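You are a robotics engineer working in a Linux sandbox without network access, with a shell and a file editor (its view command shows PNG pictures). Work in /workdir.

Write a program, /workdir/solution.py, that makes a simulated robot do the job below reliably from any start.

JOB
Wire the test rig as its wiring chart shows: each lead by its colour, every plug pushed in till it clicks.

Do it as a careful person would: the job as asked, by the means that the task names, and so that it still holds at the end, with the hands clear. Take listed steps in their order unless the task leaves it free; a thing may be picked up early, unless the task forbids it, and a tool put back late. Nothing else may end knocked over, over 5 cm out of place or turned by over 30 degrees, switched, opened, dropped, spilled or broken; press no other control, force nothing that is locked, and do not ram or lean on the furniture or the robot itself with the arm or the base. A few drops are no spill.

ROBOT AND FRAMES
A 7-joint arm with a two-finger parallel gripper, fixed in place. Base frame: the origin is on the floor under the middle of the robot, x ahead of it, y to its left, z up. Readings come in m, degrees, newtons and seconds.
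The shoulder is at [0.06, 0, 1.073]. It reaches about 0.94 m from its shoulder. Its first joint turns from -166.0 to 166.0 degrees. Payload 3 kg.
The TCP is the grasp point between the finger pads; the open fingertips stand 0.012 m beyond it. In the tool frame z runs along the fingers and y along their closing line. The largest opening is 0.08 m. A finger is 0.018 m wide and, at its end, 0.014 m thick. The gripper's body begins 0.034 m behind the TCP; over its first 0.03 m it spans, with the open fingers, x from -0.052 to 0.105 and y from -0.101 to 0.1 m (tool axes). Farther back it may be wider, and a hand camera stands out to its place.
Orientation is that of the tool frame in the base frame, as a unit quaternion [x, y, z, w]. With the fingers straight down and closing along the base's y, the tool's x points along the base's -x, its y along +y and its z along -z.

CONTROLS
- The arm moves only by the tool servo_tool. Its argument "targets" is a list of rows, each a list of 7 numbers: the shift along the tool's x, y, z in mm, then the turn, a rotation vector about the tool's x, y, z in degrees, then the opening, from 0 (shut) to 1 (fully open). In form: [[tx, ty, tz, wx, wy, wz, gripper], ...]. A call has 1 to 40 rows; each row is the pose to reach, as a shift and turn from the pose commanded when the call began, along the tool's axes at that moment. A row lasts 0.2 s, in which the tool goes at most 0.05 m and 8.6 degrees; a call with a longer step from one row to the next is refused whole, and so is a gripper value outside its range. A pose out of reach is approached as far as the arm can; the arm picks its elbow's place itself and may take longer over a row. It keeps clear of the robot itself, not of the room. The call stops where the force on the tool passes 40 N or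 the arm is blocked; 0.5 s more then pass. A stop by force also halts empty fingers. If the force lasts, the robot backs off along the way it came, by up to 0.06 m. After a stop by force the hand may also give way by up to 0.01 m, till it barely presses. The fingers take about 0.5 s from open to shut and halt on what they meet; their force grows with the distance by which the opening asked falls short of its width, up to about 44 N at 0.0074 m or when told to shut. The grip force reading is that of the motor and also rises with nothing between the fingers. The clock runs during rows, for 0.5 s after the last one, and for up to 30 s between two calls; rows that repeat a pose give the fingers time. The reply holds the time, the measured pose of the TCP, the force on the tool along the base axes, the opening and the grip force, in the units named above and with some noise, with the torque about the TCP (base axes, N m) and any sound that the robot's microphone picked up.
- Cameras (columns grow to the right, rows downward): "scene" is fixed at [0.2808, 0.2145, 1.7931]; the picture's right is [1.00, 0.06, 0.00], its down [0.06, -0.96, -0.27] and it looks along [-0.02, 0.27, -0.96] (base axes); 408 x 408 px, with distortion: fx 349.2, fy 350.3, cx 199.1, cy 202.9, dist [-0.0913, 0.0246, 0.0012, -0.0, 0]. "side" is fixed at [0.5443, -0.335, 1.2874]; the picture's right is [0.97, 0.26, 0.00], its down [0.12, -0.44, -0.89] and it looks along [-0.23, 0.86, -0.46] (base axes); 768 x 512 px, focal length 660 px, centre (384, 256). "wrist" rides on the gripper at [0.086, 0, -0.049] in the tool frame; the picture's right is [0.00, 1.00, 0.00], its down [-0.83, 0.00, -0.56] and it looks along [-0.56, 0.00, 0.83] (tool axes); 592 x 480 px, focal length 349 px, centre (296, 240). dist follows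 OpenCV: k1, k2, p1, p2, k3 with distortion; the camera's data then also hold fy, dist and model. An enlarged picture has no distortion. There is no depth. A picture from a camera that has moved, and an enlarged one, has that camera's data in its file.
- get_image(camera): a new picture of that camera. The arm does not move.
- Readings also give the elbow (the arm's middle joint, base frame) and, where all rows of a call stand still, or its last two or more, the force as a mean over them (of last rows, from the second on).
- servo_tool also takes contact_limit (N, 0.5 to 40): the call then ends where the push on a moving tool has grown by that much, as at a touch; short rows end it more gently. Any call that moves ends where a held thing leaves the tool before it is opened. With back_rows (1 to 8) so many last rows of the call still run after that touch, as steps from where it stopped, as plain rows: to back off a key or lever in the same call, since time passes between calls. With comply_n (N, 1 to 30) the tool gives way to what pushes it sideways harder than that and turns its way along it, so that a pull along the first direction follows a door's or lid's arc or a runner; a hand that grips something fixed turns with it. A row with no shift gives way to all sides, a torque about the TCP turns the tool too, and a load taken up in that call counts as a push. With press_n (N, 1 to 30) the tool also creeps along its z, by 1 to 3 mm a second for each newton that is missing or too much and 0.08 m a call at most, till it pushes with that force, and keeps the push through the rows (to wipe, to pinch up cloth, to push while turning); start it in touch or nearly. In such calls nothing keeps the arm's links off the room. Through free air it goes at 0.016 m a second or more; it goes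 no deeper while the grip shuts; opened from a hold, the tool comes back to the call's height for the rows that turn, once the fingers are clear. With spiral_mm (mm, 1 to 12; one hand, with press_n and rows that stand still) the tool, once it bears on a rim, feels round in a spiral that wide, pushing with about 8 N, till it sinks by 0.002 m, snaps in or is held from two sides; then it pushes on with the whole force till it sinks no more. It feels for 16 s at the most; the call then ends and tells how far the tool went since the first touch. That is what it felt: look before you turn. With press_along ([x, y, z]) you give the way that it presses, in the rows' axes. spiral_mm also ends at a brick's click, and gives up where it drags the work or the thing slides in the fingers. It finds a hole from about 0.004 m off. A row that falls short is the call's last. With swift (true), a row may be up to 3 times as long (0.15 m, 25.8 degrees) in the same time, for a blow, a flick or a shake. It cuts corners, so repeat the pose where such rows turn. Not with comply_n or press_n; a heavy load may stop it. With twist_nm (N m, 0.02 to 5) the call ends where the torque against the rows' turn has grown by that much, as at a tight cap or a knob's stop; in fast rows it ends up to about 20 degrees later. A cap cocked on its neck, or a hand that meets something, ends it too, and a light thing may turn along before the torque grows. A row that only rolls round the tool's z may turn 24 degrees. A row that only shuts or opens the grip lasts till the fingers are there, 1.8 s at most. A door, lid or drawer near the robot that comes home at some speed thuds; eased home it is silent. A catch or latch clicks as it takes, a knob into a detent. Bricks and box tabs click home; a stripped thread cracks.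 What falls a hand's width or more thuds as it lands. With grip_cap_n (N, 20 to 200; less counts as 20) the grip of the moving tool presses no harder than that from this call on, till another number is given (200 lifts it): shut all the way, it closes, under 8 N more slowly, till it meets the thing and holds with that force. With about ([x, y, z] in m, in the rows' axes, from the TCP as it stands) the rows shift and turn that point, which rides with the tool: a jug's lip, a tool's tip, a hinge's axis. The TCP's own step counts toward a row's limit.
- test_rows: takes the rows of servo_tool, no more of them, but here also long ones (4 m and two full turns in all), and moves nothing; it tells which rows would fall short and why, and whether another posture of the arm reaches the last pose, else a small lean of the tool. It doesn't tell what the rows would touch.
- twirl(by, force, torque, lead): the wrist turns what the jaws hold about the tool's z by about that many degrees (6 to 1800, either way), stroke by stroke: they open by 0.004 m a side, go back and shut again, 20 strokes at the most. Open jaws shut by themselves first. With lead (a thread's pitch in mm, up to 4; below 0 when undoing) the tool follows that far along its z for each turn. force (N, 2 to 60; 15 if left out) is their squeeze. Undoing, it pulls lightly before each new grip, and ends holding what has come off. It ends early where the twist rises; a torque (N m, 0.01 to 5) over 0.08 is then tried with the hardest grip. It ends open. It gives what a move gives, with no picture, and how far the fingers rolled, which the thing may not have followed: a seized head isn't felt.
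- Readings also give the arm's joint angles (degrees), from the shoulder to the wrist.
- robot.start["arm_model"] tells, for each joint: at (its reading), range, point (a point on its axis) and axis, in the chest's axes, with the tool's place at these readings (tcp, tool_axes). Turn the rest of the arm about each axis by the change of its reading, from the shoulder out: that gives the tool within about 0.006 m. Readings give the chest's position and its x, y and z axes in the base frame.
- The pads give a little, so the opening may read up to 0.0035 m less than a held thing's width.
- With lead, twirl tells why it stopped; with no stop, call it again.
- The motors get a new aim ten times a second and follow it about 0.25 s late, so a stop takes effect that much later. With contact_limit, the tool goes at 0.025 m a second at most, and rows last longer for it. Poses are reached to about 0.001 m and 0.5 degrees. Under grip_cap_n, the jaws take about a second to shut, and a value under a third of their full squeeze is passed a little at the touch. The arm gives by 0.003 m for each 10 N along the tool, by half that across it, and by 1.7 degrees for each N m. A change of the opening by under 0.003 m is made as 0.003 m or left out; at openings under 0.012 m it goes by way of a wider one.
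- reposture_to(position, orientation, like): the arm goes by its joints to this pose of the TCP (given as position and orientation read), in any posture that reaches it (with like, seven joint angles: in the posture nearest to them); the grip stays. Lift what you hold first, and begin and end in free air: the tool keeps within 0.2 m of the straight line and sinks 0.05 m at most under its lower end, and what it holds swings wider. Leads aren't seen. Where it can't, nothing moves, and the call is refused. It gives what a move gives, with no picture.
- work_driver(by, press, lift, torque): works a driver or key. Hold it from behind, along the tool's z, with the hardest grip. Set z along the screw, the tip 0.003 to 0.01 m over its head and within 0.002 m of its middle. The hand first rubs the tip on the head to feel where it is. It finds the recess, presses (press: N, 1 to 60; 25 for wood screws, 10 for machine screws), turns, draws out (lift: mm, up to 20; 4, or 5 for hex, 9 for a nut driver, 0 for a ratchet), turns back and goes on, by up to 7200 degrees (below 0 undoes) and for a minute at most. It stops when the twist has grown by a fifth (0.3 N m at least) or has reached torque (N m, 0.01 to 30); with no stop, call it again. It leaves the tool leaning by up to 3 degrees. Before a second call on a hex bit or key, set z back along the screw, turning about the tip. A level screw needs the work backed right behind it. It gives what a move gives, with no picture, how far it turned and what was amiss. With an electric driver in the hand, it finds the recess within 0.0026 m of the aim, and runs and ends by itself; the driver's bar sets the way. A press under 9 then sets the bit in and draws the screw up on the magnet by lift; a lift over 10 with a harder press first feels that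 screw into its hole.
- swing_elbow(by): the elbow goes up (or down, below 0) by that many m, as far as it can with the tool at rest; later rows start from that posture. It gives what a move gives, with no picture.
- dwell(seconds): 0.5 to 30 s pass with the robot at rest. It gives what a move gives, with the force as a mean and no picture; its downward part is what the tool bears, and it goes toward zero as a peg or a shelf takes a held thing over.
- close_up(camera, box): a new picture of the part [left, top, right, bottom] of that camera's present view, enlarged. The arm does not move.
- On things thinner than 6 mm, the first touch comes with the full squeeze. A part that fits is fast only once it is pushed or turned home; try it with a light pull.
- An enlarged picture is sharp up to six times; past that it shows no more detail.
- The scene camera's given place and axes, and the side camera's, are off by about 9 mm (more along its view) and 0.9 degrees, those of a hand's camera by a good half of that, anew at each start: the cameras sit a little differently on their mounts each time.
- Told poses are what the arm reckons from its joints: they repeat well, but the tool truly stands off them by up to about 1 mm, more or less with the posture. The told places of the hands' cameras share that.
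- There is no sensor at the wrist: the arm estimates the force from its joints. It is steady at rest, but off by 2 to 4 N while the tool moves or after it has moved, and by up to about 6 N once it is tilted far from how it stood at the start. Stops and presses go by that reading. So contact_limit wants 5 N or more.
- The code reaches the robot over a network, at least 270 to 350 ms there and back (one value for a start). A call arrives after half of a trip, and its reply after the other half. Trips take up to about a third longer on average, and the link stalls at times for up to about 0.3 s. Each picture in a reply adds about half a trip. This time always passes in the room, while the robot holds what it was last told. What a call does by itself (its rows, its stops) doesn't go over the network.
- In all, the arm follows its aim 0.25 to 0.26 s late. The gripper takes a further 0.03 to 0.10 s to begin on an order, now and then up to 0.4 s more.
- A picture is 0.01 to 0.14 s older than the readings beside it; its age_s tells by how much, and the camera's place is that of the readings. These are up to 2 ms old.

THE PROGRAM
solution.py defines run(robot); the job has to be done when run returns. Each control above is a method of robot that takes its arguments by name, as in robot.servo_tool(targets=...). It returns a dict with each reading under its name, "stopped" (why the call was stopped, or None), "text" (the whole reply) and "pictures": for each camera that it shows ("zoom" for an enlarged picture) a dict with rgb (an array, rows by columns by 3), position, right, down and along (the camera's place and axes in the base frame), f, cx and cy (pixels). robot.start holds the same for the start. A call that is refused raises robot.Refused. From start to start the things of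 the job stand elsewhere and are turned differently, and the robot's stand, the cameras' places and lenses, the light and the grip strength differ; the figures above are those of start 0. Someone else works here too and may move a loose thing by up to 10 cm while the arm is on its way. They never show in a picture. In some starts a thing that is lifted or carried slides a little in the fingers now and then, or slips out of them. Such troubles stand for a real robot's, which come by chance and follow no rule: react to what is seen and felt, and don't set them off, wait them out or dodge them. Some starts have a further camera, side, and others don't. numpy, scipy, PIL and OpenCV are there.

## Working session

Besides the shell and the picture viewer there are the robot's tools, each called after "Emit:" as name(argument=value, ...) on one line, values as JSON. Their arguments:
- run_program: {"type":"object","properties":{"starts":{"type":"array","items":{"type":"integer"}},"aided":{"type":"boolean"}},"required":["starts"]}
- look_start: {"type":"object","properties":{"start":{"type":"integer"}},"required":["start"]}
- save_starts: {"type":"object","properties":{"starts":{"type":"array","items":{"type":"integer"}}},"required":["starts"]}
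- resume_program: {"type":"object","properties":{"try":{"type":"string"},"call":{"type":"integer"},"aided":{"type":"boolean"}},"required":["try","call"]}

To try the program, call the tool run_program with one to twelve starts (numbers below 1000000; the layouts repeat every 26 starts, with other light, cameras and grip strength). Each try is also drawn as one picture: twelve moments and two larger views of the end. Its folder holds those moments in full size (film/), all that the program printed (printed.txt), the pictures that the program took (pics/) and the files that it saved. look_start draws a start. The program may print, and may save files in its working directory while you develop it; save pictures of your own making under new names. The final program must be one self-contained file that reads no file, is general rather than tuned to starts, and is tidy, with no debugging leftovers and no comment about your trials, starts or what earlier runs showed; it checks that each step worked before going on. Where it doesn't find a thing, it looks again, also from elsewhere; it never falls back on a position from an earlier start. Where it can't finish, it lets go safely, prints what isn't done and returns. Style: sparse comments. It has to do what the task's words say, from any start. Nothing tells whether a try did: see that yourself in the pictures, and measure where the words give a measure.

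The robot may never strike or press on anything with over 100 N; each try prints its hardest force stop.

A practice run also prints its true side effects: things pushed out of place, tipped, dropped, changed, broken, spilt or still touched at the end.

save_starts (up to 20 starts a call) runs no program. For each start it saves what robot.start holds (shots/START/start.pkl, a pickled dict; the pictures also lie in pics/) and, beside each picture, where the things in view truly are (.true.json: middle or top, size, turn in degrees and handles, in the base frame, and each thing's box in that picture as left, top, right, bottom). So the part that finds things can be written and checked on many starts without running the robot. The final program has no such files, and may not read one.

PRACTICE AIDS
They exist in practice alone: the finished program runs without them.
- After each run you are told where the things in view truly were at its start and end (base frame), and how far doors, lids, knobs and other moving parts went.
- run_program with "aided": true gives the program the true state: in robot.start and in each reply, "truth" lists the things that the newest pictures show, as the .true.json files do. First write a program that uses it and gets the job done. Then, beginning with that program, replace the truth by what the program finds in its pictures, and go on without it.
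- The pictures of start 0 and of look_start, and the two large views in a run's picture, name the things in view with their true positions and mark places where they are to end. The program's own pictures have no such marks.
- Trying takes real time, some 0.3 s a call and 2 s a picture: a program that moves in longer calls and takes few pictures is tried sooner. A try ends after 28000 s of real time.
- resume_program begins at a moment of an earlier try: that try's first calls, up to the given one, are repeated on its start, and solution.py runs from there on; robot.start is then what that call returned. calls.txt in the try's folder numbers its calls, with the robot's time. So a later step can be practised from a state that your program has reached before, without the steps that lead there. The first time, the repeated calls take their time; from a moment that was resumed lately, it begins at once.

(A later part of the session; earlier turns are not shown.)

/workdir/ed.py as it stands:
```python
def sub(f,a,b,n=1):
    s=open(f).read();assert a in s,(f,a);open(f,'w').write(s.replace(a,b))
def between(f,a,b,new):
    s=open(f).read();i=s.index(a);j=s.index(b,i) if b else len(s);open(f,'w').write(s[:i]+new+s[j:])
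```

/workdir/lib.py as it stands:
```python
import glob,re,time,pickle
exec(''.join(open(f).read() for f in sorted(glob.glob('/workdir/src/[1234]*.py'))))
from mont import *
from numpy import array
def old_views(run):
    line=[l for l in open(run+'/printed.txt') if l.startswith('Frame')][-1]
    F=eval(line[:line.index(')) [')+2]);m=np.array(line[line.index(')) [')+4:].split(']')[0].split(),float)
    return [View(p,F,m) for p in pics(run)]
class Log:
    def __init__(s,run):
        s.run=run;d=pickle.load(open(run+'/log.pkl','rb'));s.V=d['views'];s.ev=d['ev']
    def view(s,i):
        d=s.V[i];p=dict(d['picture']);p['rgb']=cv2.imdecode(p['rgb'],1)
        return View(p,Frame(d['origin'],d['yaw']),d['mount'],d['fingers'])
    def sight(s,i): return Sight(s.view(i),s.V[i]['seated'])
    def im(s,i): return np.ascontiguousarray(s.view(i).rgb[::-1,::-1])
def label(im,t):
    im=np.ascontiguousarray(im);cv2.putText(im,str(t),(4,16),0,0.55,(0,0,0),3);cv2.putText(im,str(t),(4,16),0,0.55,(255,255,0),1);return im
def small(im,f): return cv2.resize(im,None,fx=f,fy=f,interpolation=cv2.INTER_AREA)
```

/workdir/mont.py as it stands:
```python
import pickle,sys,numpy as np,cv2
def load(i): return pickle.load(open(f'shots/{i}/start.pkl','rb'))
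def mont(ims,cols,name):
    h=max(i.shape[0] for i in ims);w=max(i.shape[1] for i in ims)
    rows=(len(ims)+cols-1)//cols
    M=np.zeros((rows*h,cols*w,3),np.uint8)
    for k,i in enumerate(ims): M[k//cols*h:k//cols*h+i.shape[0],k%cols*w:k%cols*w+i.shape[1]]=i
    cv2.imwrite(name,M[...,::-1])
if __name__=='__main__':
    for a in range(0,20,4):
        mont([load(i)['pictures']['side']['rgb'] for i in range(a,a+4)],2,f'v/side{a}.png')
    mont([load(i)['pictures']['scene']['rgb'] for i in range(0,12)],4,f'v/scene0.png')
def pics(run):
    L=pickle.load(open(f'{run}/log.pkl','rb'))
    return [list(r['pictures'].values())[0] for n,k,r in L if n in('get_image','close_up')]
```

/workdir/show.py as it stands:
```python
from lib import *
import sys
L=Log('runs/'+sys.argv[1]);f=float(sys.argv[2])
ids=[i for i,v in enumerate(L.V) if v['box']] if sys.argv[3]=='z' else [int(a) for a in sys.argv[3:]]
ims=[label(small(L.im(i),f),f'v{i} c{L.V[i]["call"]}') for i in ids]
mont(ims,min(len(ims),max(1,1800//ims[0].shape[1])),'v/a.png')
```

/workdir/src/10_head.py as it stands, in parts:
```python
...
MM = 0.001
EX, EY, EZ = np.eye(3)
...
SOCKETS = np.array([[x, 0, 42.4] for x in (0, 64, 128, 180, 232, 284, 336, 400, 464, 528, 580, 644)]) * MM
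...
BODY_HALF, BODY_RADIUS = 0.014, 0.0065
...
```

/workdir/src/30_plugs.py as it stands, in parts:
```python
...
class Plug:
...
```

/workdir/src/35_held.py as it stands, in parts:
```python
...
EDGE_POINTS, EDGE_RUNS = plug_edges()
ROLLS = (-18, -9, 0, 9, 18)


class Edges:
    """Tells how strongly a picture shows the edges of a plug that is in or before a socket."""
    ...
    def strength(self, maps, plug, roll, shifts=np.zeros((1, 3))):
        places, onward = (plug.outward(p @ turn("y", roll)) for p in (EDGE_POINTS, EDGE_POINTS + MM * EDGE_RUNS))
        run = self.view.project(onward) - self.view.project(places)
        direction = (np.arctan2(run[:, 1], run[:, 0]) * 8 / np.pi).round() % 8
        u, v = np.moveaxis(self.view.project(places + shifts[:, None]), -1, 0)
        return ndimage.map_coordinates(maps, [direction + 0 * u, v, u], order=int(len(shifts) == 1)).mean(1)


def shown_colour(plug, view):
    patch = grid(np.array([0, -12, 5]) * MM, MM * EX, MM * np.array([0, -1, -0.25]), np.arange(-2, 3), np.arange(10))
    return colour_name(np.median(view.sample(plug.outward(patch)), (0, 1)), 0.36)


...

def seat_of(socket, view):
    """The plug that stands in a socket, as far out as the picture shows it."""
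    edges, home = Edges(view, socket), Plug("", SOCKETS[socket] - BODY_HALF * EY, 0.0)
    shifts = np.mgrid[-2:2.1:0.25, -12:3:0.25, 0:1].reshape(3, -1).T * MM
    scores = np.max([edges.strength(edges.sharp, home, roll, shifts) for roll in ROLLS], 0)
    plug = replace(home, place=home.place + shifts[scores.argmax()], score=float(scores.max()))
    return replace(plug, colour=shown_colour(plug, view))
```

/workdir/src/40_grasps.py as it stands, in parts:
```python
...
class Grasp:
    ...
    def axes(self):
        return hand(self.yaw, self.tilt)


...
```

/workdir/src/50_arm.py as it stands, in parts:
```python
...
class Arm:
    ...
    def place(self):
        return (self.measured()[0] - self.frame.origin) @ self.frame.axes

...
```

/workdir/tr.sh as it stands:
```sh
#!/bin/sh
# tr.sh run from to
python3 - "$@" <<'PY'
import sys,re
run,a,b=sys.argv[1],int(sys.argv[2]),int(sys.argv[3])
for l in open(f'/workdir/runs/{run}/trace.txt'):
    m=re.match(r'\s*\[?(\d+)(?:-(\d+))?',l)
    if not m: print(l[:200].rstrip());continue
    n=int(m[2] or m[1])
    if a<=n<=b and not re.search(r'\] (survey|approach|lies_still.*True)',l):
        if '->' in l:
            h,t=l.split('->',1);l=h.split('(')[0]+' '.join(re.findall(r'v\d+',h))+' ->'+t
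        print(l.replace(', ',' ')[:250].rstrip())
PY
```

Emit:
run_program(starts=[18,25,6], aided=true)

```text
start 18: the program ran to its end; ended at 1034 s after 504 calls; force stops 1, the hardest at 45 N; side effects: none; picture: runs/014_start18/film.png
truly, at the start (base frame, m): blue lead middle [0.03, 0.677, 0.743]; blue plug middle [0.084, 0.762, 0.746], turned -48.0 degrees; blue plug middle [0.119, 0.723, 0.746], turned -48.0 degrees; yellow lead middle [0.119, 0.546, 0.743]; yellow plug middle [0.163, 0.639, 0.746], turned -40.0 degrees; yellow plug middle [0.203, 0.606, 0.746], turned -40.0 degrees; white lead middle [0.277, 0.477, 0.744]; white plug middle [0.284, 0.578, 0.746], turned -17.0 degrees; white plug middle [0.331, 0.566, 0.747], turned -20.0 degrees; green lead middle [0.341, 0.43, 0.744]; green plug middle [0.373, 0.522, 0.746], turned -36.0 degrees; green plug middle [0.416, 0.499, 0.746], turned -32.0 degrees; orange lead middle [0.409, 0.299, 0.743]; orange plug middle [0.46, 0.386, 0.746], turned -45.0 degrees; orange plug middle [0.496, 0.349, 0.746], turned -45.0 degrees; red lead middle [0.442, 0.169, 0.742]
truly, at the end (base frame, m): blue lead middle [0.14, 0.69, 0.763]; blue plug middle [0.16, 0.802, 0.782], turned -44.0 degrees; blue plug middle [0.251, 0.712, 0.782], turned -45.0 degrees; yellow lead middle [0.179, 0.65, 0.762]; yellow plug middle [0.207, 0.759, 0.782], turned -45.0 degrees; yellow plug middle [0.288, 0.676, 0.782], turned -46.0 degrees; white lead middle [0.345, 0.526, 0.772]; white plug middle [0.326, 0.639, 0.782], turned -44.0 degrees; white plug middle [0.444, 0.52, 0.782], turned -46.0 degrees; green lead middle [0.368, 0.471, 0.76]; green plug middle [0.361, 0.601, 0.782], turned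 -44.0 degrees; green plug middle [0.488, 0.474, 0.782], turned -46.0 degrees; orange lead middle [0.408, 0.428, 0.761]; orange plug middle [0.395, 0.559, 0.781], turned -40.0 degrees; orange plug middle [0.533, 0.429, 0.782], turned -47.0 degrees; red lead middle [0.526, 0.303, 0.762]
seated 12 tows {4: 1, 6: 1, 7: 4} fails w4@213 w7@303 w7@315 w7@331 cpu 116 real 1455

start 25: the program ran to its end; ended at 988 s after 468 calls; force stops 1, the hardest at 40 N; side effects: none; picture: runs/014_start25/film.png
truly, at the start (base frame, m): blue lead middle [0.479, 0.586, 0.743]; blue plug middle [0.577, 0.565, 0.746], turned -117.0 degrees; blue plug middle [0.554, 0.518, 0.746], turned -117.0 degrees; yellow lead middle [0.401, 0.395, 0.743]; yellow plug middle [0.502, 0.418, 0.746], turned -92.0 degrees; yellow plug middle [0.5, 0.366, 0.746], turned -92.0 degrees; white lead middle [0.435, 0.289, 0.743]; white plug middle [0.537, 0.301, 0.746], turned -98.0 degrees; white plug middle [0.53, 0.25, 0.746], turned -98.0 degrees; green lead middle [0.43, 0.138, 0.743]; green plug middle [0.52, 0.182, 0.746], turned -79.0 degrees; green plug middle [0.53, 0.131, 0.746], turned -79.0 degrees; orange lead middle [0.485, 0.047, 0.743]; orange plug middle [0.576, 0.09, 0.746], turned -80.0 degrees; orange plug middle [0.585, 0.038, 0.746], turned -80.0 degrees; red lead middle [0.474, -0.062, 0.743]
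truly, at the end (base frame, m): blue lead middle [0.537, 0.49, 0.762]; blue plug middle [0.631, 0.554, 0.782], turned -90.0 degrees; blue plug middle [0.63, 0.426, 0.782], turned -91.0 degrees; yellow lead middle [0.537, 0.428, 0.763]; yellow plug middle [0.633, 0.49, 0.782], turned -90.0 degrees; yellow plug middle [0.633, 0.374, 0.782], turned -90.0 degrees; white lead middle [0.541, 0.242, 0.762]; white plug middle [0.633, 0.322, 0.782], turned -90.0 degrees; white plug middle [0.633, 0.154, 0.782], turned -90.0 degrees; green lead middle [0.543, 0.179, 0.76]; green plug middle [0.631, 0.27, 0.782], turned -89.0 degrees; green plug middle [0.631, 0.09, 0.782], turned -91.0 degrees; orange lead middle [0.547, 0.13, 0.767]; orange plug middle [0.631, 0.218, 0.782], turned -90.0 degrees; orange plug middle [0.629, 0.026, 0.782], turned -91.0 degrees; red lead middle [0.536, -0.058, 0.762]
seated 12 tows {7: 1, 6: 1, 1: 1} fails w4@129 cpu 104 real 1251

start 6: the program ran to its end; ended at 1284 s after 639 calls; force stops 0; side effects: none; picture: runs/014_start6/film.png
truly, at the start (base frame, m): blue lead middle [0.754, 0.059, 0.743]; blue plug middle [0.818, -0.019, 0.746], turned -156.0 degrees; blue plug middle [0.771, -0.04, 0.746], turned -156.0 degrees; yellow lead middle [0.649, 0.019, 0.743]; yellow plug middle [0.711, -0.063, 0.746], turned -158.0 degrees; yellow plug middle [0.663, -0.083, 0.746], turned -158.0 degrees; white lead middle [0.558, -0.111, 0.743]; white plug middle [0.649, -0.159, 0.746], turned -133.0 degrees; white plug middle [0.614, -0.197, 0.746], turned -133.0 degrees; green lead middle [0.473, -0.168, 0.743]; green plug middle [0.518, -0.258, 0.746], turned -168.0 degrees; green plug middle [0.467, -0.269,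 0.746], turned -168.0 degrees; orange lead middle [0.307, -0.305, 0.744]; orange plug middle [0.408, -0.324, 0.746], turned -111.0 degrees; orange plug middle [0.39, -0.343, 0.747], turned -98.0 degrees; red lead middle [0.264, -0.381, 0.744]
truly, at the end (base frame, m): blue lead middle [0.723, -0.04, 0.762]; blue plug middle [0.838, -0.054, 0.782], turned -135.0 degrees; blue plug middle [0.747, -0.145, 0.782], turned -135.0 degrees; yellow lead middle [0.686, -0.073, 0.762]; yellow plug middle [0.794, -0.101, 0.782], turned -135.0 degrees; yellow plug middle [0.712, -0.183, 0.782], turned -135.0 degrees; white lead middle [0.55, -0.214, 0.762]; white plug middle [0.674, -0.219, 0.782], turned -135.0 degrees; white plug middle [0.557, -0.339, 0.782], turned -135.0 degrees; green lead middle [0.511, -0.257, 0.762]; green plug middle [0.637, -0.255, 0.782], turned -135.0 degrees; green plug middle [0.51, -0.382, 0.782], turned -135.0 degrees; orange lead middle [0.463, -0.309, 0.768]; orange plug middle [0.6, -0.292, 0.782], turned -135.0 degrees; orange plug middle [0.464, -0.427, 0.782], turned -135.0 degrees; red lead middle [0.366, -0.405, 0.763]
seated 12 tows {7: 1, 6: 1, 2: 1} fails w4@132 r11@414 r11@432 r11@450 r11@468 o6@484 r11@546 r11@562 r11@578 r11@594 cpu 148 real 1627
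```

```bash
cd /workdir && for s in 18 25 6; do echo == $s; grep "HALF\|passed\|pop\|reseat" runs/014_start$s/trace.txt | cut -c1-140; grep "seat_of (\(3\|6\|11\)," runs/014_start$s/trace.txt | sed 's/yaw 0.0 pitch 0.0//' | head -24; done; grep -h "stopped" runs/014_*/trace.txt | grep -v "changed by" | cut -c1-160
```

```text
== 18
    164 HALF 6
    186 HALF 11
   347 t700 look_at [236.4, -122.7, 109.3] F [-0.8, 3.2, 0.7] w 58.9  stopped in row 2: the force on the tool passed its
    391 HALF 3
   464 t960 reseat [181.8, -30.2, 111.3] F [0.5, 2.9, -0.7] w 79.9  
[463-478] reseat (, 3, <yellow [181.8, -26.0, 42.4] yaw 0.0 pitch 0.0 s 0.47>) -> None
   487 t1001 reseat [645.8, -29.2, 109.1] F [0.8, 1.9, -1.6] w 79.9  
[486-502] reseat (, 11, <red [645.8, -25.0, 42.4] yaw 0.0 pitch 0.0 s 0.31>) -> None
[459-459] seat_of (3, v127) -> <yellow [181.8, -26.0, 42.4]  s 0.47>
[461-461] seat_of (3, v128) -> <yellow [181.8, -25.2, 42.4]  s 0.37>
[463-463] seat_of (3, v129) -> <yellow [181.0, -26.0, 42.4]  s 0.40>
[480-480] seat_of (6, v131) -> <orange [338.0, -15.5, 42.4]  s 0.28>
[482-482] seat_of (11, v132) -> <red [645.8, -25.0, 42.4]  s 0.31>
[484-484] seat_of (11, v133) -> <red [646.0, -25.8, 42.4]  s 0.24>
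[486-486] seat_of (11, v134) -> <red [643.2, -25.8, 42.4]  s 0.37>
== 25
   32 t55 feel_table [506.9, -172.6, 12.8] F [0.4, 0.8, 1.3] w 2.5  stopped in row 21: the force on the tool passed it
    78 HALF 11
    282 HALF 6
    354 HALF 3
   411 t879 reseat [179.4, -25.1, 109.9] F [-1.0, 1.0, 1.0] w 79.5  
[410-424] reseat (, 3, <yellow [180.0, -20.2, 42.4] yaw 0.0 pitch 0.0 s 0.56>) -> None
   431 t916 reseat [336.8, -24.6, 109.9] F [-0.4, 1.1, 0.3] w 79.5  
[430-445] reseat (, 6, <orange [336.2, -21.0, 42.4] yaw 0.0 pitch 0.0 s 0.45>) -> None
   452 t956 reseat [643.3, -25.2, 110.5] F [-1.1, 2.3, 0.8] w 79.8  
[451-466] reseat (, 11, <red [643.5, -20.8, 42.4] yaw 0.0 pitch 0.0 s 0.47>) -> None
[406-406] seat_of (3, v115) -> <yellow [180.0, -20.2, 42.4]  s 0.56>
[408-408] seat_of (3, v116) -> <yellow [180.2, -20.0, 42.4]  s 0.41>
[410-410] seat_of (3, v117) -> <yellow [180.0, -20.5, 42.4]  s 0.58>
[426-426] seat_of (6, v119) -> <orange [336.2, -21.0, 42.4]  s 0.45>
[428-428] seat_of (6, v120) -> <orange [336.0, -20.5, 42.4]  s 0.44>
[430-430] seat_of (6, v121) -> <orange [336.0, -21.0, 42.4]  s 0.54>
[447-447] seat_of (11, v123) -> <red [643.5, -20.8, 42.4]  s 0.47>
[449-449] seat_of (11, v124) -> <red [643.8, -21.2, 42.4]  s 0.48>
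[451-451] seat_of (11, v125) -> <red [643.5, -20.8, 42.4]  s 0.50>
== 6
    79 HALF 11
    264 HALF 6
    306 HALF 3
   376 t835 reseat [178.6, -30.7, 110.0] F [-0.9, 0.1, 1.2] w 80.2  
[375-390] reseat (, 3, <yellow [178.5, -26.0, 42.4] yaw 0.0 pitch 0.0 s 0.51>) -> None
[371-371] seat_of (3, v100) -> <yellow [178.5, -26.0, 42.4]  s 0.51>
[373-373] seat_of (3, v101) -> <yellow [179.5, -25.5, 42.4]  s 0.51>
[375-375] seat_of (3, v102) -> <yellow [178.0, -26.0, 42.4]  s 0.35>
[392-392] seat_of (6, v104) -> <white [334.3, -12.5, 42.4]  s 0.19>
[394-394] seat_of (6, v105) -> <yellow [334.3, -11.2, 42.4]  s 0.26>
[396-396] seat_of (6, v106) -> <white [335.0, -17.5, 42.4]  s 0.20>
[398-398] seat_of (11, v107) -> <red [642.2, -11.5, 42.4]  s 0.23>
[400-400] seat_of (11, v108) -> <red [642.2, -11.2, 42.4]  s 0.22>
[402-402] seat_of (11, v109) -> <red [642.0, -18.3, 42.4]  s 0.24>
[633-633] seat_of (3, v205) -> <yellow [180.0, -14.0, 42.4]  s 0.50>
[635-635] seat_of (6, v206) -> <orange [335.8, -14.0, 42.4]  s 0.46>
[637-637] seat_of (11, v207) -> <red [644.0, -14.5, 42.4]  s 0.49>
   38 t58 feel_table [457.4, -90.9, 12.9] F [-0.6, 1.0, 2.1] w 2.7  stopped in row 23: the force on the tool changed b
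   43 t72 feel_table [223.7, -161.4, 12.8] F [-0.1, 0.8, 1.9] w 1.9  stopped in row 23: the force on the tool changed b
   103 t200 press [283.9, -20.9, 50.3] F [-0.3, -6.0, 0.5] w 11.9  stopped in row 6: it sank and bears again, or is h
   125 t248 insert [527.7, -27.5, 57.0] F [-1.0, -0.0, -0.4] w 11.9  stopped in row 10: the force on the tool changed b
   126 t265 press [527.5, -22.4, 52.6] F [-0.4, -6.7, -0.3] w 11.9  stopped in row 6: it sank and bears again, or is h
   347 t700 look_at [236.4, -122.7, 109.3] F [-0.8, 3.2, 0.7] w 58.9  stopped in row 2: the force on the tool passed its
   364 t741 insert [407.7, -31.7, 49.6] F [0.1, 1.1, -0.6] w 11.9  stopped in row 10: the force on the tool changed b
   411 t855 insert [62.6, -32.0, 46.1] F [0.8, 1.1, 1.1] w 11.9  stopped in row 10: the force on the tool changed b
   412 t861 press [63.7, -22.3, 50.2] F [1.0, -4.6, 0.7] w 11.9  stopped in row 6: it sank and bears again, or is h
   32 t55 feel_table [506.9, -172.6, 12.8] F [0.4, 0.8, 1.3] w 2.5  stopped in row 21: the force on the tool passed it
   37 t68 feel_table [159.3, -91.1, 12.8] F [-0.4, 0.3, 1.1] w 2.0  stopped in row 23: the force on the tool changed b
   119 t251 insert [280.2, -26.6, 53.4] F [0.5, -0.1, 0.0] w 12.3  stopped in row 10: the force on the tool changed b
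   120 t257 press [283.5, -21.1, 51.0] F [0.3, -6.8, 0.9] w 12.3  stopped in row 6: it sank and bears again, or is h
   205 t434 insert [407.6, -30.7, 48.7] F [-0.6, 0.5, 0.3] w 12.3  stopped in row 10: the force on the tool changed b
   234 t513 insert [527.9, -27.5, 57.7] F [-0.6, 0.3, 0.3] w 12.0  stopped in row 10: the force on the tool changed b
   307 t671 press [0.3, -21.4, 51.1] F [-2.0, -6.3, -1.2] w 12.0  stopped in row 6: it sank and bears again, or is h
   398 t854 insert [63.5, -31.3, 45.9] F [-1.0, 0.6, -0.7] w 12.0  stopped in row 10: the force on the tool changed b
   399 t860 press [63.9, -20.4, 49.7] F [0.2, -6.3, 0.4] w 12.0  stopped in row 6: it sank and bears again, or is h
   32 t52 feel_table [449.0, -190.2, 11.7] F [-0.3, 0.0, 2.2] w 2.3  stopped in row 24: the force on the tool changed b
   37 t65 feel_table [238.0, -186.5, 11.9] F [-0.7, 0.3, 1.4] w 1.5  stopped in row 24: the force on the tool changed b
   122 t263 press [283.4, -22.0, 52.9] F [0.1, -8.3, 0.3] w 12.2  stopped in row 6: it sank and bears again, or is h
   190 t406 insert [408.3, -31.9, 48.9] F [-1.0, -0.7, 0.3] w 12.2  stopped in row 10: the force on the tool changed b
   285 t654 press [64.5, -21.7, 49.7] F [-1.5, -7.2, 1.3] w 12.2  stopped in row 6: it sank and bears again, or is h
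```

```bash
cd /workdir && ./tr.sh 014_start18 300 352 | cut -c1-170; ./tr.sh 014_start25 28 37; ls runs/014_start25; python3 show.py 014_start18 0.75 84 87 91 92 95 96 99 100 101 131 132 
```

```text
REFUSED reposture_to it found no way there; nothing moved
REFUSED reposture_to it found no way there; nothing moved
   300 t619 let_go [231.8 -17.0 47.3] F [-0.2 -0.4 0.2] w 21.9
   301 t620 let_go [232.2 -24.0 109.0] F [0.7 2.4 -1.7] w 21.9
[301-303] next_plug  -> (<white [187.5 -80.5 6.5] yaw 54.0 pitch 0.0 s 1.00> 7)
[307-307] place_plug v89 v90 -> <white [188.8 -80.7 8.5] yaw 53.0 pitch -4.1 s 1.00>
[307-307] plan v89 v90 -> <G [191.5 -83.5 15.1] yaw 33 tilt 17 open 26  cost 1.36>
   308 t631 approach [191.8 -83.1 110.0] F [1.6 3.2 0.5] w 79.9
[309-309] plan v89 v90 v91 -> <G [184.2 -81.3 14.6] yaw 23 tilt 12 open 22  cost 2.48>
   310 t634 take [189.3 -93.0 73.0] F [-0.2 1.9 -0.4] w 21.6
   311 t635 take [187.0 -87.0 43.3] F [0.1 2.1 1.5] w 21.6
   312 t637 take [185.3 -83.4 26.7] F [1.8 1.9 2.1] w 21.6  stopped in row 1: the force on the tool changed by
[309-312] take  -> False
[303-312] connect  -> False
   313 t639 let_go [192.1 -99.0 107.6] F [-1.2 2.2 -0.9] w 21.6
[313-315] next_plug  -> (<white [187.5 -81.1 6.5] yaw 54.0 pitch 0.0 s 1.00> 7)
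[319-319] place_plug v93 v94 -> <white [188.6 -80.7 7.6] yaw 54.3 pitch -3.0 s 0.87>
[319-319] plan v93 v94 -> <G [195.0 -85.9 14.6] yaw 34 tilt 12 open 26  cost 1.41>
   320 t650 approach [195.1 -86.4 110.0] F [1.6 2.6 0.8] w 79.9
[321-321] plan v93 v94 v95 -> <G [268.1 -103.3 25.5] yaw 127 tilt 4 open 10 TOW ([202.5 -137.2 13.6] 73.36) cost 2.25>
   322 t655 approach [268.2 -103.2 109.6] F [-1.8 2.3 -0.8] w 79.9
   323 t656 take [271.4 -101.0 85.4] F [0.1 2.4 0.5] w 9.7
   324 t658 take [269.7 -101.8 55.3] F [0.1 2.1 0.6] w 9.7
   325 t660 take [268.9 -103.5 33.5] F [-1.1 3.3 0.5] w 9.7
   326 t661 take [268.2 -103.1 25.7] F [-0.8 1.8 0.3] w 9.7
   327 t663 take [268.0 -103.6 25.7] F [-0.3 1.6 0.2] w 0.0
[322-327] take  -> False
[315-327] connect  -> False
   328 t664 let_go [267.9 -103.5 25.8] F [-0.3 1.8 0.3] w 30.0
   329 t666 let_go [273.0 -99.9 109.6] F [-0.1 2.4 -0.8] w 30.0
[329-331] next_plug  -> (<white [196.2 -82.7 6.5] yaw 48.0 pitch 0.0 s 1.00> 7)
[335-335] place_plug v97 v98 -> <white [199.8 -84.4 8.4] yaw 49.7 pitch -4.5 s 0.90>
[335-335] plan v97 v98 -> <G [201.9 -86.8 14.6] yaw 30 tilt 12 open 26  cost 1.13>
   336 t679 approach [202.3 -87.5 110.4] F [1.1 3.1 -0.6] w 79.9
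[337-337] plan v97 v98 v99 -> <G [277.0 -108.7 24.1] yaw 108 tilt 4 open 16 TOW ([215.9 -134.7 13.6] 58.01) cost 1.56>
   338 t684 approach [277.1 -108.9 109.7] F [-1.0 3.0 0.0] w 79.9
   339 t685 take [280.8 -107.2 83.9] F [-1.1 2.5 -0.7] w 15.9
   340 t687 take [278.9 -108.3 53.8] F [-0.1 2.2 1.6] w 15.9
   341 t688 take [277.4 -108.6 31.9] F [0.5 2.3 -0.3] w 15.9
   342 t690 take [277.1 -108.6 24.6] F [0.9 1.9 0.9] w 15.9
   343 t691 take [277.0 -108.7 24.7] F [-0.0 1.6 1.3] w 2.4
[338-343] take  -> True
   344 t695 connect [222.1 -130.0 20.9] F [0.1 4.5 1.7] w 2.2  stopped in row 9: the force on the tool changed by
[331-344] connect  -> False
   345 t697 let_go [224.0 -125.9 22.6] F [3.4 11.8 2.6] w 28.6
   346 t699 let_go [231.8 -127.5 105.3] F [5.4 20.6 -10.1] w 27.8
   347 t700 look_at [236.4 -122.7 109.3] F [-0.8 3.2 0.7] w 58.9  stopped in row 2: the force on the tool passed its
[346-349] next_plug  -> (<white [175.9 -70.4 6.5] yaw 36.0 pitch 0.0 s 1.00> 7)
   31 t50 feel_table [507.4 -171.6 32.4] F [-0.7 1.9 1.0] w 2.5
   32 t55 feel_table [506.9 -172.6 12.8] F [0.4 0.8 1.3] w 2.5  stopped in row 21: the force on the tool passed it
   33 t57 let_go [506.6 -178.7 110.4] F [0.0 0.5 -1.0] w 2.5
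   36 t63 feel_table [159.4 -91.1 32.6] F [-0.9 2.2 1.4] w 2.0
   37 t68 feel_table [159.3 -91.1 12.8] F [-0.4 0.3 1.1] w 2.0  stopped in row 23: the force on the tool changed b
calls.txt
film
film.png
log.pkl
pics
printed.txt
solution.py
trace.txt
```

View /workdir/v/a.png

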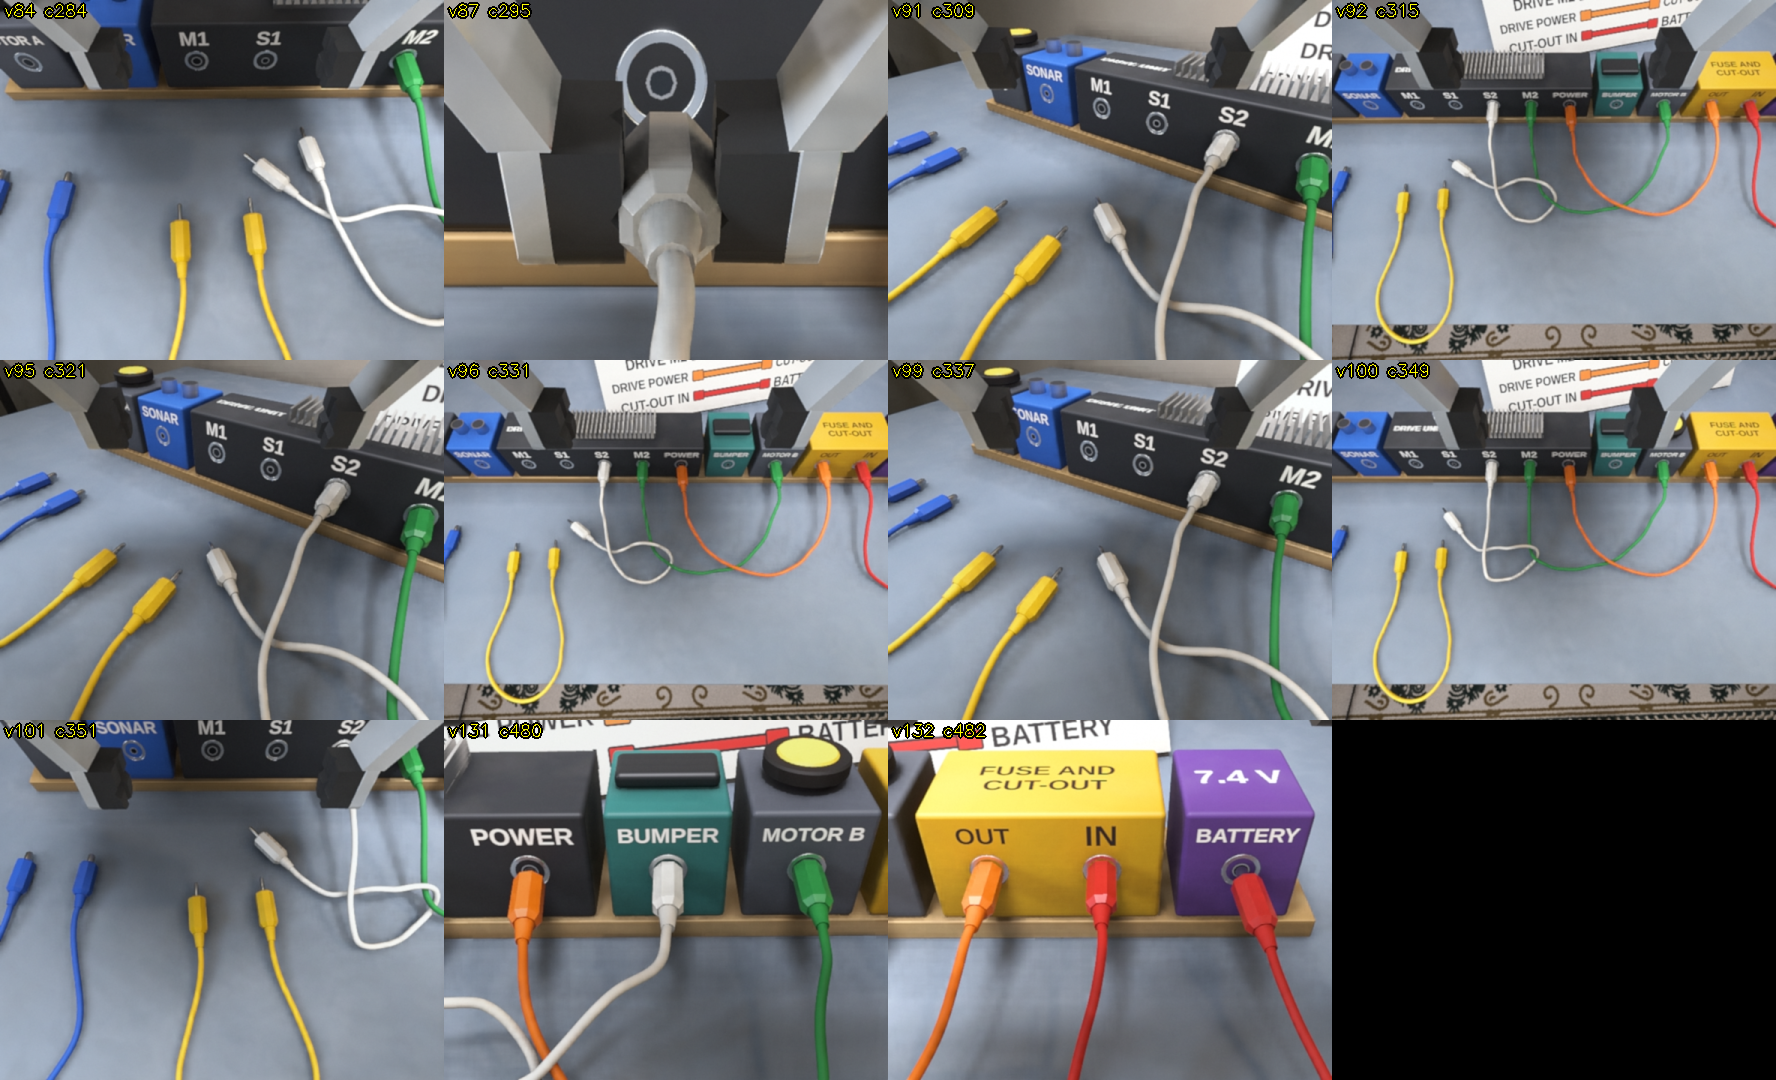

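```bash
cd /workdir; ./tr.sh 014_start6 403 630 | grep "next_plug\|plan\|place_plug\|stopped\|False" | cut -c1-150 | head -50
```

```text
[402-414] next_plug  -> (<red [645.0 -20.8 6.5] yaw -6.0 pitch 0.0 s 0.83> 11)
[418-418] place_plug v116 v117 -> <red [640.0 -39.1 27.3] yaw -6.9 pitch -2.7 s 0.28>
[418-418] plan v116 v117 -> <G [639.7 -41.7 30.4] yaw -7 tilt 12 open 26  cost 0.23>
[420-420] lies_still v118 -> False
[414-420] connect  -> False
[420-432] next_plug  -> (<red [645.4 -20.2 6.5] yaw -6.0 pitch 0.0 s 0.84> 11)
[436-436] place_plug v125 v126 -> <red [639.5 -41.6 30.1] yaw -6.3 pitch 4.8 s 0.23>
[436-436] plan v125 v126 -> <G [639.1 -44.4 32.9] yaw -6 tilt 17 open 26  cost 0.01>
[438-438] lies_still v127 -> False
[432-438] connect  -> False
[438-450] next_plug  -> (<red [645.4 -21.2 6.5] yaw -6.0 pitch 0.0 s 0.84> 11)
[454-454] place_plug v134 v135 -> <red [637.5 -40.2 32.9] yaw -16.9 pitch -24.5 s 0.14>
[454-454] plan v134 v135 -> <G [637.0 -42.0 36.7] yaw -7 tilt 0 open 26  cost 1.08>
[456-456] lies_still v136 -> False
[450-456] connect  -> False
[456-468] next_plug  -> (<red [645.4 -21.0 6.5] yaw -6.0 pitch 0.0 s 0.83> 11)
[472-472] place_plug v143 v144 -> <red [641.9 -32.8 22.2] yaw -11.5 pitch -24.8 s 0.13>
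[472-472] plan v143 v144 -> <G [637.5 -54.3 35.3] yaw -12 tilt 4 open 16 TOW ([641.9 -97.0 13.6] 0) cost 0.33>
[474-474] lies_still v145 -> False
[468-474] connect  -> False
[474-484] next_plug  -> (<orange [356.2 -18.8 6.5] yaw 24.0 pitch 0.0 s 0.76> 6)
[488-488] place_plug v151 v152 -> <orange [345.3 -21.8 30.8] yaw 32.1 pitch -12.1 s 0.19>
[488-488] plan v151 v152 -> <G [360.9 -49.0 39.0] yaw 7 tilt 4 open 16 TOW ([344.1 -91.4 13.6] -25.02) cost 0.76>
[490-490] plan v151 v152 v153 -> <G [346.3 -21.4 40.1] yaw 7 tilt 17 open 26  cost 1.12>
   496 t1040 carry [340.1 -24.2 40.8] F [-1.6 -0.9 0.4] w 12.2  stopped in row 2: the force on the tool changed by
[495-496] carry  -> False
[484-497] connect  -> False
[499-501] next_plug  -> (<orange [344.3 -64.5 6.5] yaw 42.0 pitch 0.0 s 1.00> 6)
[505-505] place_plug v155 v156 -> <orange [344.9 -65.2 10.6] yaw 37.3 pitch -16.2 s 1.00>
[505-505] plan v155 v156 -> <G [359.0 -83.7 20.2] yaw 37 tilt 4 open 16 TOW ([344.9 -113.3 13.6] 0) cost 0.50>
[507-507] plan v155 v156 v157 -> <G [359.0 -83.7 20.3] yaw 37 tilt 4 open 16 TOW ([345.0 -113.2 13.6] 0) cost 0.60>
[515-517] next_plug  -> (<orange [336.7 -98.8 6.5] yaw 42.0 pitch 0.0 s 1.00> 6)
[521-521] place_plug v159 v160 -> <orange [337.3 -100.5 9.3] yaw 43.8 pitch -9.5 s 0.97>
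[521-521] plan v159 v160 -> <G [341.5 -100.6 14.6] yaw 44 tilt 12 open 22  cost 0.71>
[523-523] plan v159 v160 v161 -> <G [344.9 -104.1 14.6] yaw 44 tilt 12 open 22  cost 1.84>
[536-546] next_plug  -> (<red [649.1 -20.7 6.5] yaw -12.0 pitch 0.0 s 0.79> 11)
[550-550] place_plug v168 v169 -> <red [642.9 -33.8 25.7] yaw -15.6 pitch -15.6 s 0.20>
[550-550] plan v168 v169 -> <G [642.3 -36.0 29.3] yaw -6 tilt 6 open 26  cost 0.94>
[552-552] lies_still v170 -> False
[546-552] connect  -> False
[552-562] next_plug  -> (<red [633.6 -21.8 6.5] yaw -6.0 pitch 0.0 s 0.79> 11)
[566-566] place_plug v176 v177 -> <red [639.4 -40.6 28.8] yaw -7.4 pitch 2.8 s 0.20>
[566-566] plan v176 v177 -> <G [639.0 -43.5 31.7] yaw -7 tilt 17 open 26  cost 0.19>
[568-568] lies_still v178 -> False
[562-568] connect  -> False
[568-578] next_plug  -> (<red [648.6 -21.3 6.5] yaw -12.0 pitch 0.0 s 0.82> 11)
[582-582] place_plug v184 v185 -> <red [640.8 -35.9 24.3] yaw -9.6 pitch -13.2 s 0.24>
[582-582] plan v184 v185 -> <G [639.6 -43.0 28.9] yaw -10 tilt 6 open 26  cost 0.72>
[584-584] lies_still v186 -> False
[578-584] connect  -> False
```

```bash
cd /workdir && python3 show.py 014_start6 0.7 104 105 107 108
```

```text
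(no output)
```

View /workdir/v/a.png

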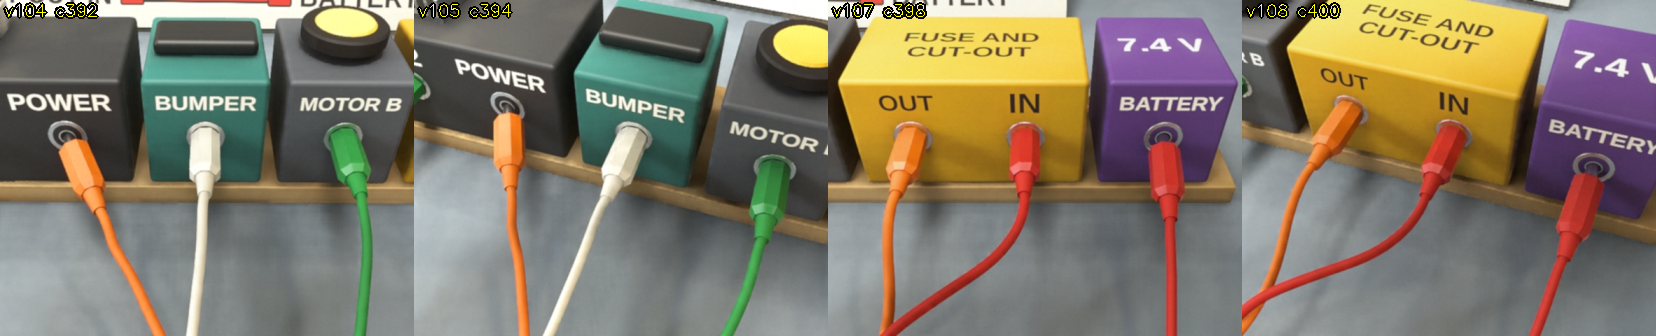

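```bash
cd /workdir && python3 - <<'E'
from ed import *
h='src/35_held.py';f='src/60_job.py';g='src/40_grasps.py'
between(h,'def seat_of(',None,'''def seat_of(socket, view):
    """The plug in a socket as the picture shows it: straight and more or less deep, or hanging askew by its pin."""
    edges = Edges(view, socket)

    def best(yaw, pitch, rolls, shifts):
        plug = Plug("", SOCKETS[socket], yaw, pitch)
        shifts = (shifts.reshape(3, -1).T * MM - BODY_HALF * EY) @ plug.axes.T
        scores = np.max([edges.strength(edges.sharp, plug, roll, shifts) for roll in rolls], 0)
        return replace(plug, place=plug.place + shifts[scores.argmax()], score=float(scores.max()))

    fits = [best(0, 0, ROLLS, np.mgrid[-2:2.1:0.25, -12:3:0.25, 0:1])]
    if fits[0].score < CLEARLY_SEEN:
        fits += [best(yaw, pitch, (-15, 0, 15), np.mgrid[-1:1.1:0.5, -13:-3.9:0.5, 0:1])
                 for yaw in range(-27, 28, 3) for pitch in range(0, 25, 4)]
    plug = max(fits, key=lambda p: p.score)
    return replace(plug, colour=shown_colour(plug, view))


def is_home(plug):
    return np.hypot(plug.place[1], plug.place[2] - SOCKETS[0, 2]) < BODY_HALF + 0.0028 and not plug.yaw


''')
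sub(h,'ROLLS = (-18, -9, 0, 9, 18)\n','ROLLS = (-18, -9, 0, 9, 18)\nFAINTLY_SEEN, CLEARLY_SEEN = 0.3, 0.4\n')
sub(h,"    return np.hypot(plug.place[1], plug.place[2] - SOCKETS[0, 2]) < BODY_HALF + 0.0028 and not plug.yaw","    return plug.yaw == plug.pitch == 0 and plug.place[1] > -BODY_HALF - 0.0028")
E
cat > t9.py <<'E'
from lib import *
for r in sorted(glob.glob('runs/014_*')):
    L=Log(r)
    for e in L.ev:
        if e[0]=='seat_of' and e[2][0] in (3,6,11):
            t=time.time();p=seat_of(e[2][0],L.view(e[2][1][1]))
            print(r[9:],e[2][0],p.colour,((p.place-SOCKETS[e[2][0]])*1000).round(1),p.yaw,p.pitch,round(p.score,2),is_home(p),round(time.time()-t,1))
E
python3 t9.py
```

```text
start18 3 yellow [  1.8 -26.    0. ] 0 0 0.47 False 0.3
start18 3 yellow [  2.  -25.2   0. ] 0 0 0.41 False 0.2
start18 3 yellow [  0.8 -23.9  -1.7] 3 4 0.48 False 0.5
start18 6 orange [  3.3 -21.8   0. ] 6 0 0.42 False 0.5
start18 11 red [  2.2 -21.2  -3. ] 6 8 0.4 False 0.5
start18 11 red [  2.3 -22.3  -1.6] 6 4 0.41 False 0.5
start18 11 red [ -0.8 -25.8   0. ] 0 0 0.37 False 0.5
start25 3 yellow [  0.  -20.2   0. ] 0 0 0.56 False 0.2
start25 3 yellow [  0.3 -20.    0. ] 0 0 0.43 False 0.2
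start25 3 yellow [  0.  -20.5   0. ] 0 0 0.58 False 0.2
start25 6 orange [  0.2 -21.2   0. ] 0 0 0.45 False 0.2
start25 6 orange [  0.  -20.5   0. ] 0 0 0.44 False 0.2
start25 6 orange [  0. -21.   0.] 0 0 0.54 False 0.2
start25 11 red [ -0.5 -20.8   0. ] 0 0 0.47 False 0.2
start25 11 red [ -0.2 -21.2   0. ] 0 0 0.48 False 0.2
start25 11 red [ -0.5 -20.8   0. ] 0 0 0.5 False 0.2
start6 3 yellow [ -1.5 -26.    0. ] 0 0 0.51 False 0.2
start6 3 yellow [ -0.5 -25.5   0. ] 0 0 0.51 False 0.2
start6 3 yellow [ -2.3 -23.9  -1.7] -3 4 0.43 False 0.5
start6 6 orange [ 10.6 -19.6  -3.1] 27 8 0.43 False 0.5
start6 6 orange [ 12.  -21.3  -1.7] 27 4 0.44 False 0.5
start6 6 orange [ 10.3 -19.2  -3.1] 27 8 0.42 False 0.5
start6 11 red [ -1.8 -21.7  -3.1] -6 8 0.47 False 0.5
start6 11 red [ -1.8 -21.7  -3.1] -6 8 0.4 False 0.5
start6 11 red [ -2.8 -21.6  -3.1] -6 8 0.4 False 0.5
start6 3 yellow [  0. -14.   0.] 0 0 0.5 True 0.2
start6 6 orange [ -0.2 -14.    0. ] 0 0 0.46 True 0.2
start6 11 red [  0.  -14.5   0. ] 0 0 0.49 True 0.2
```

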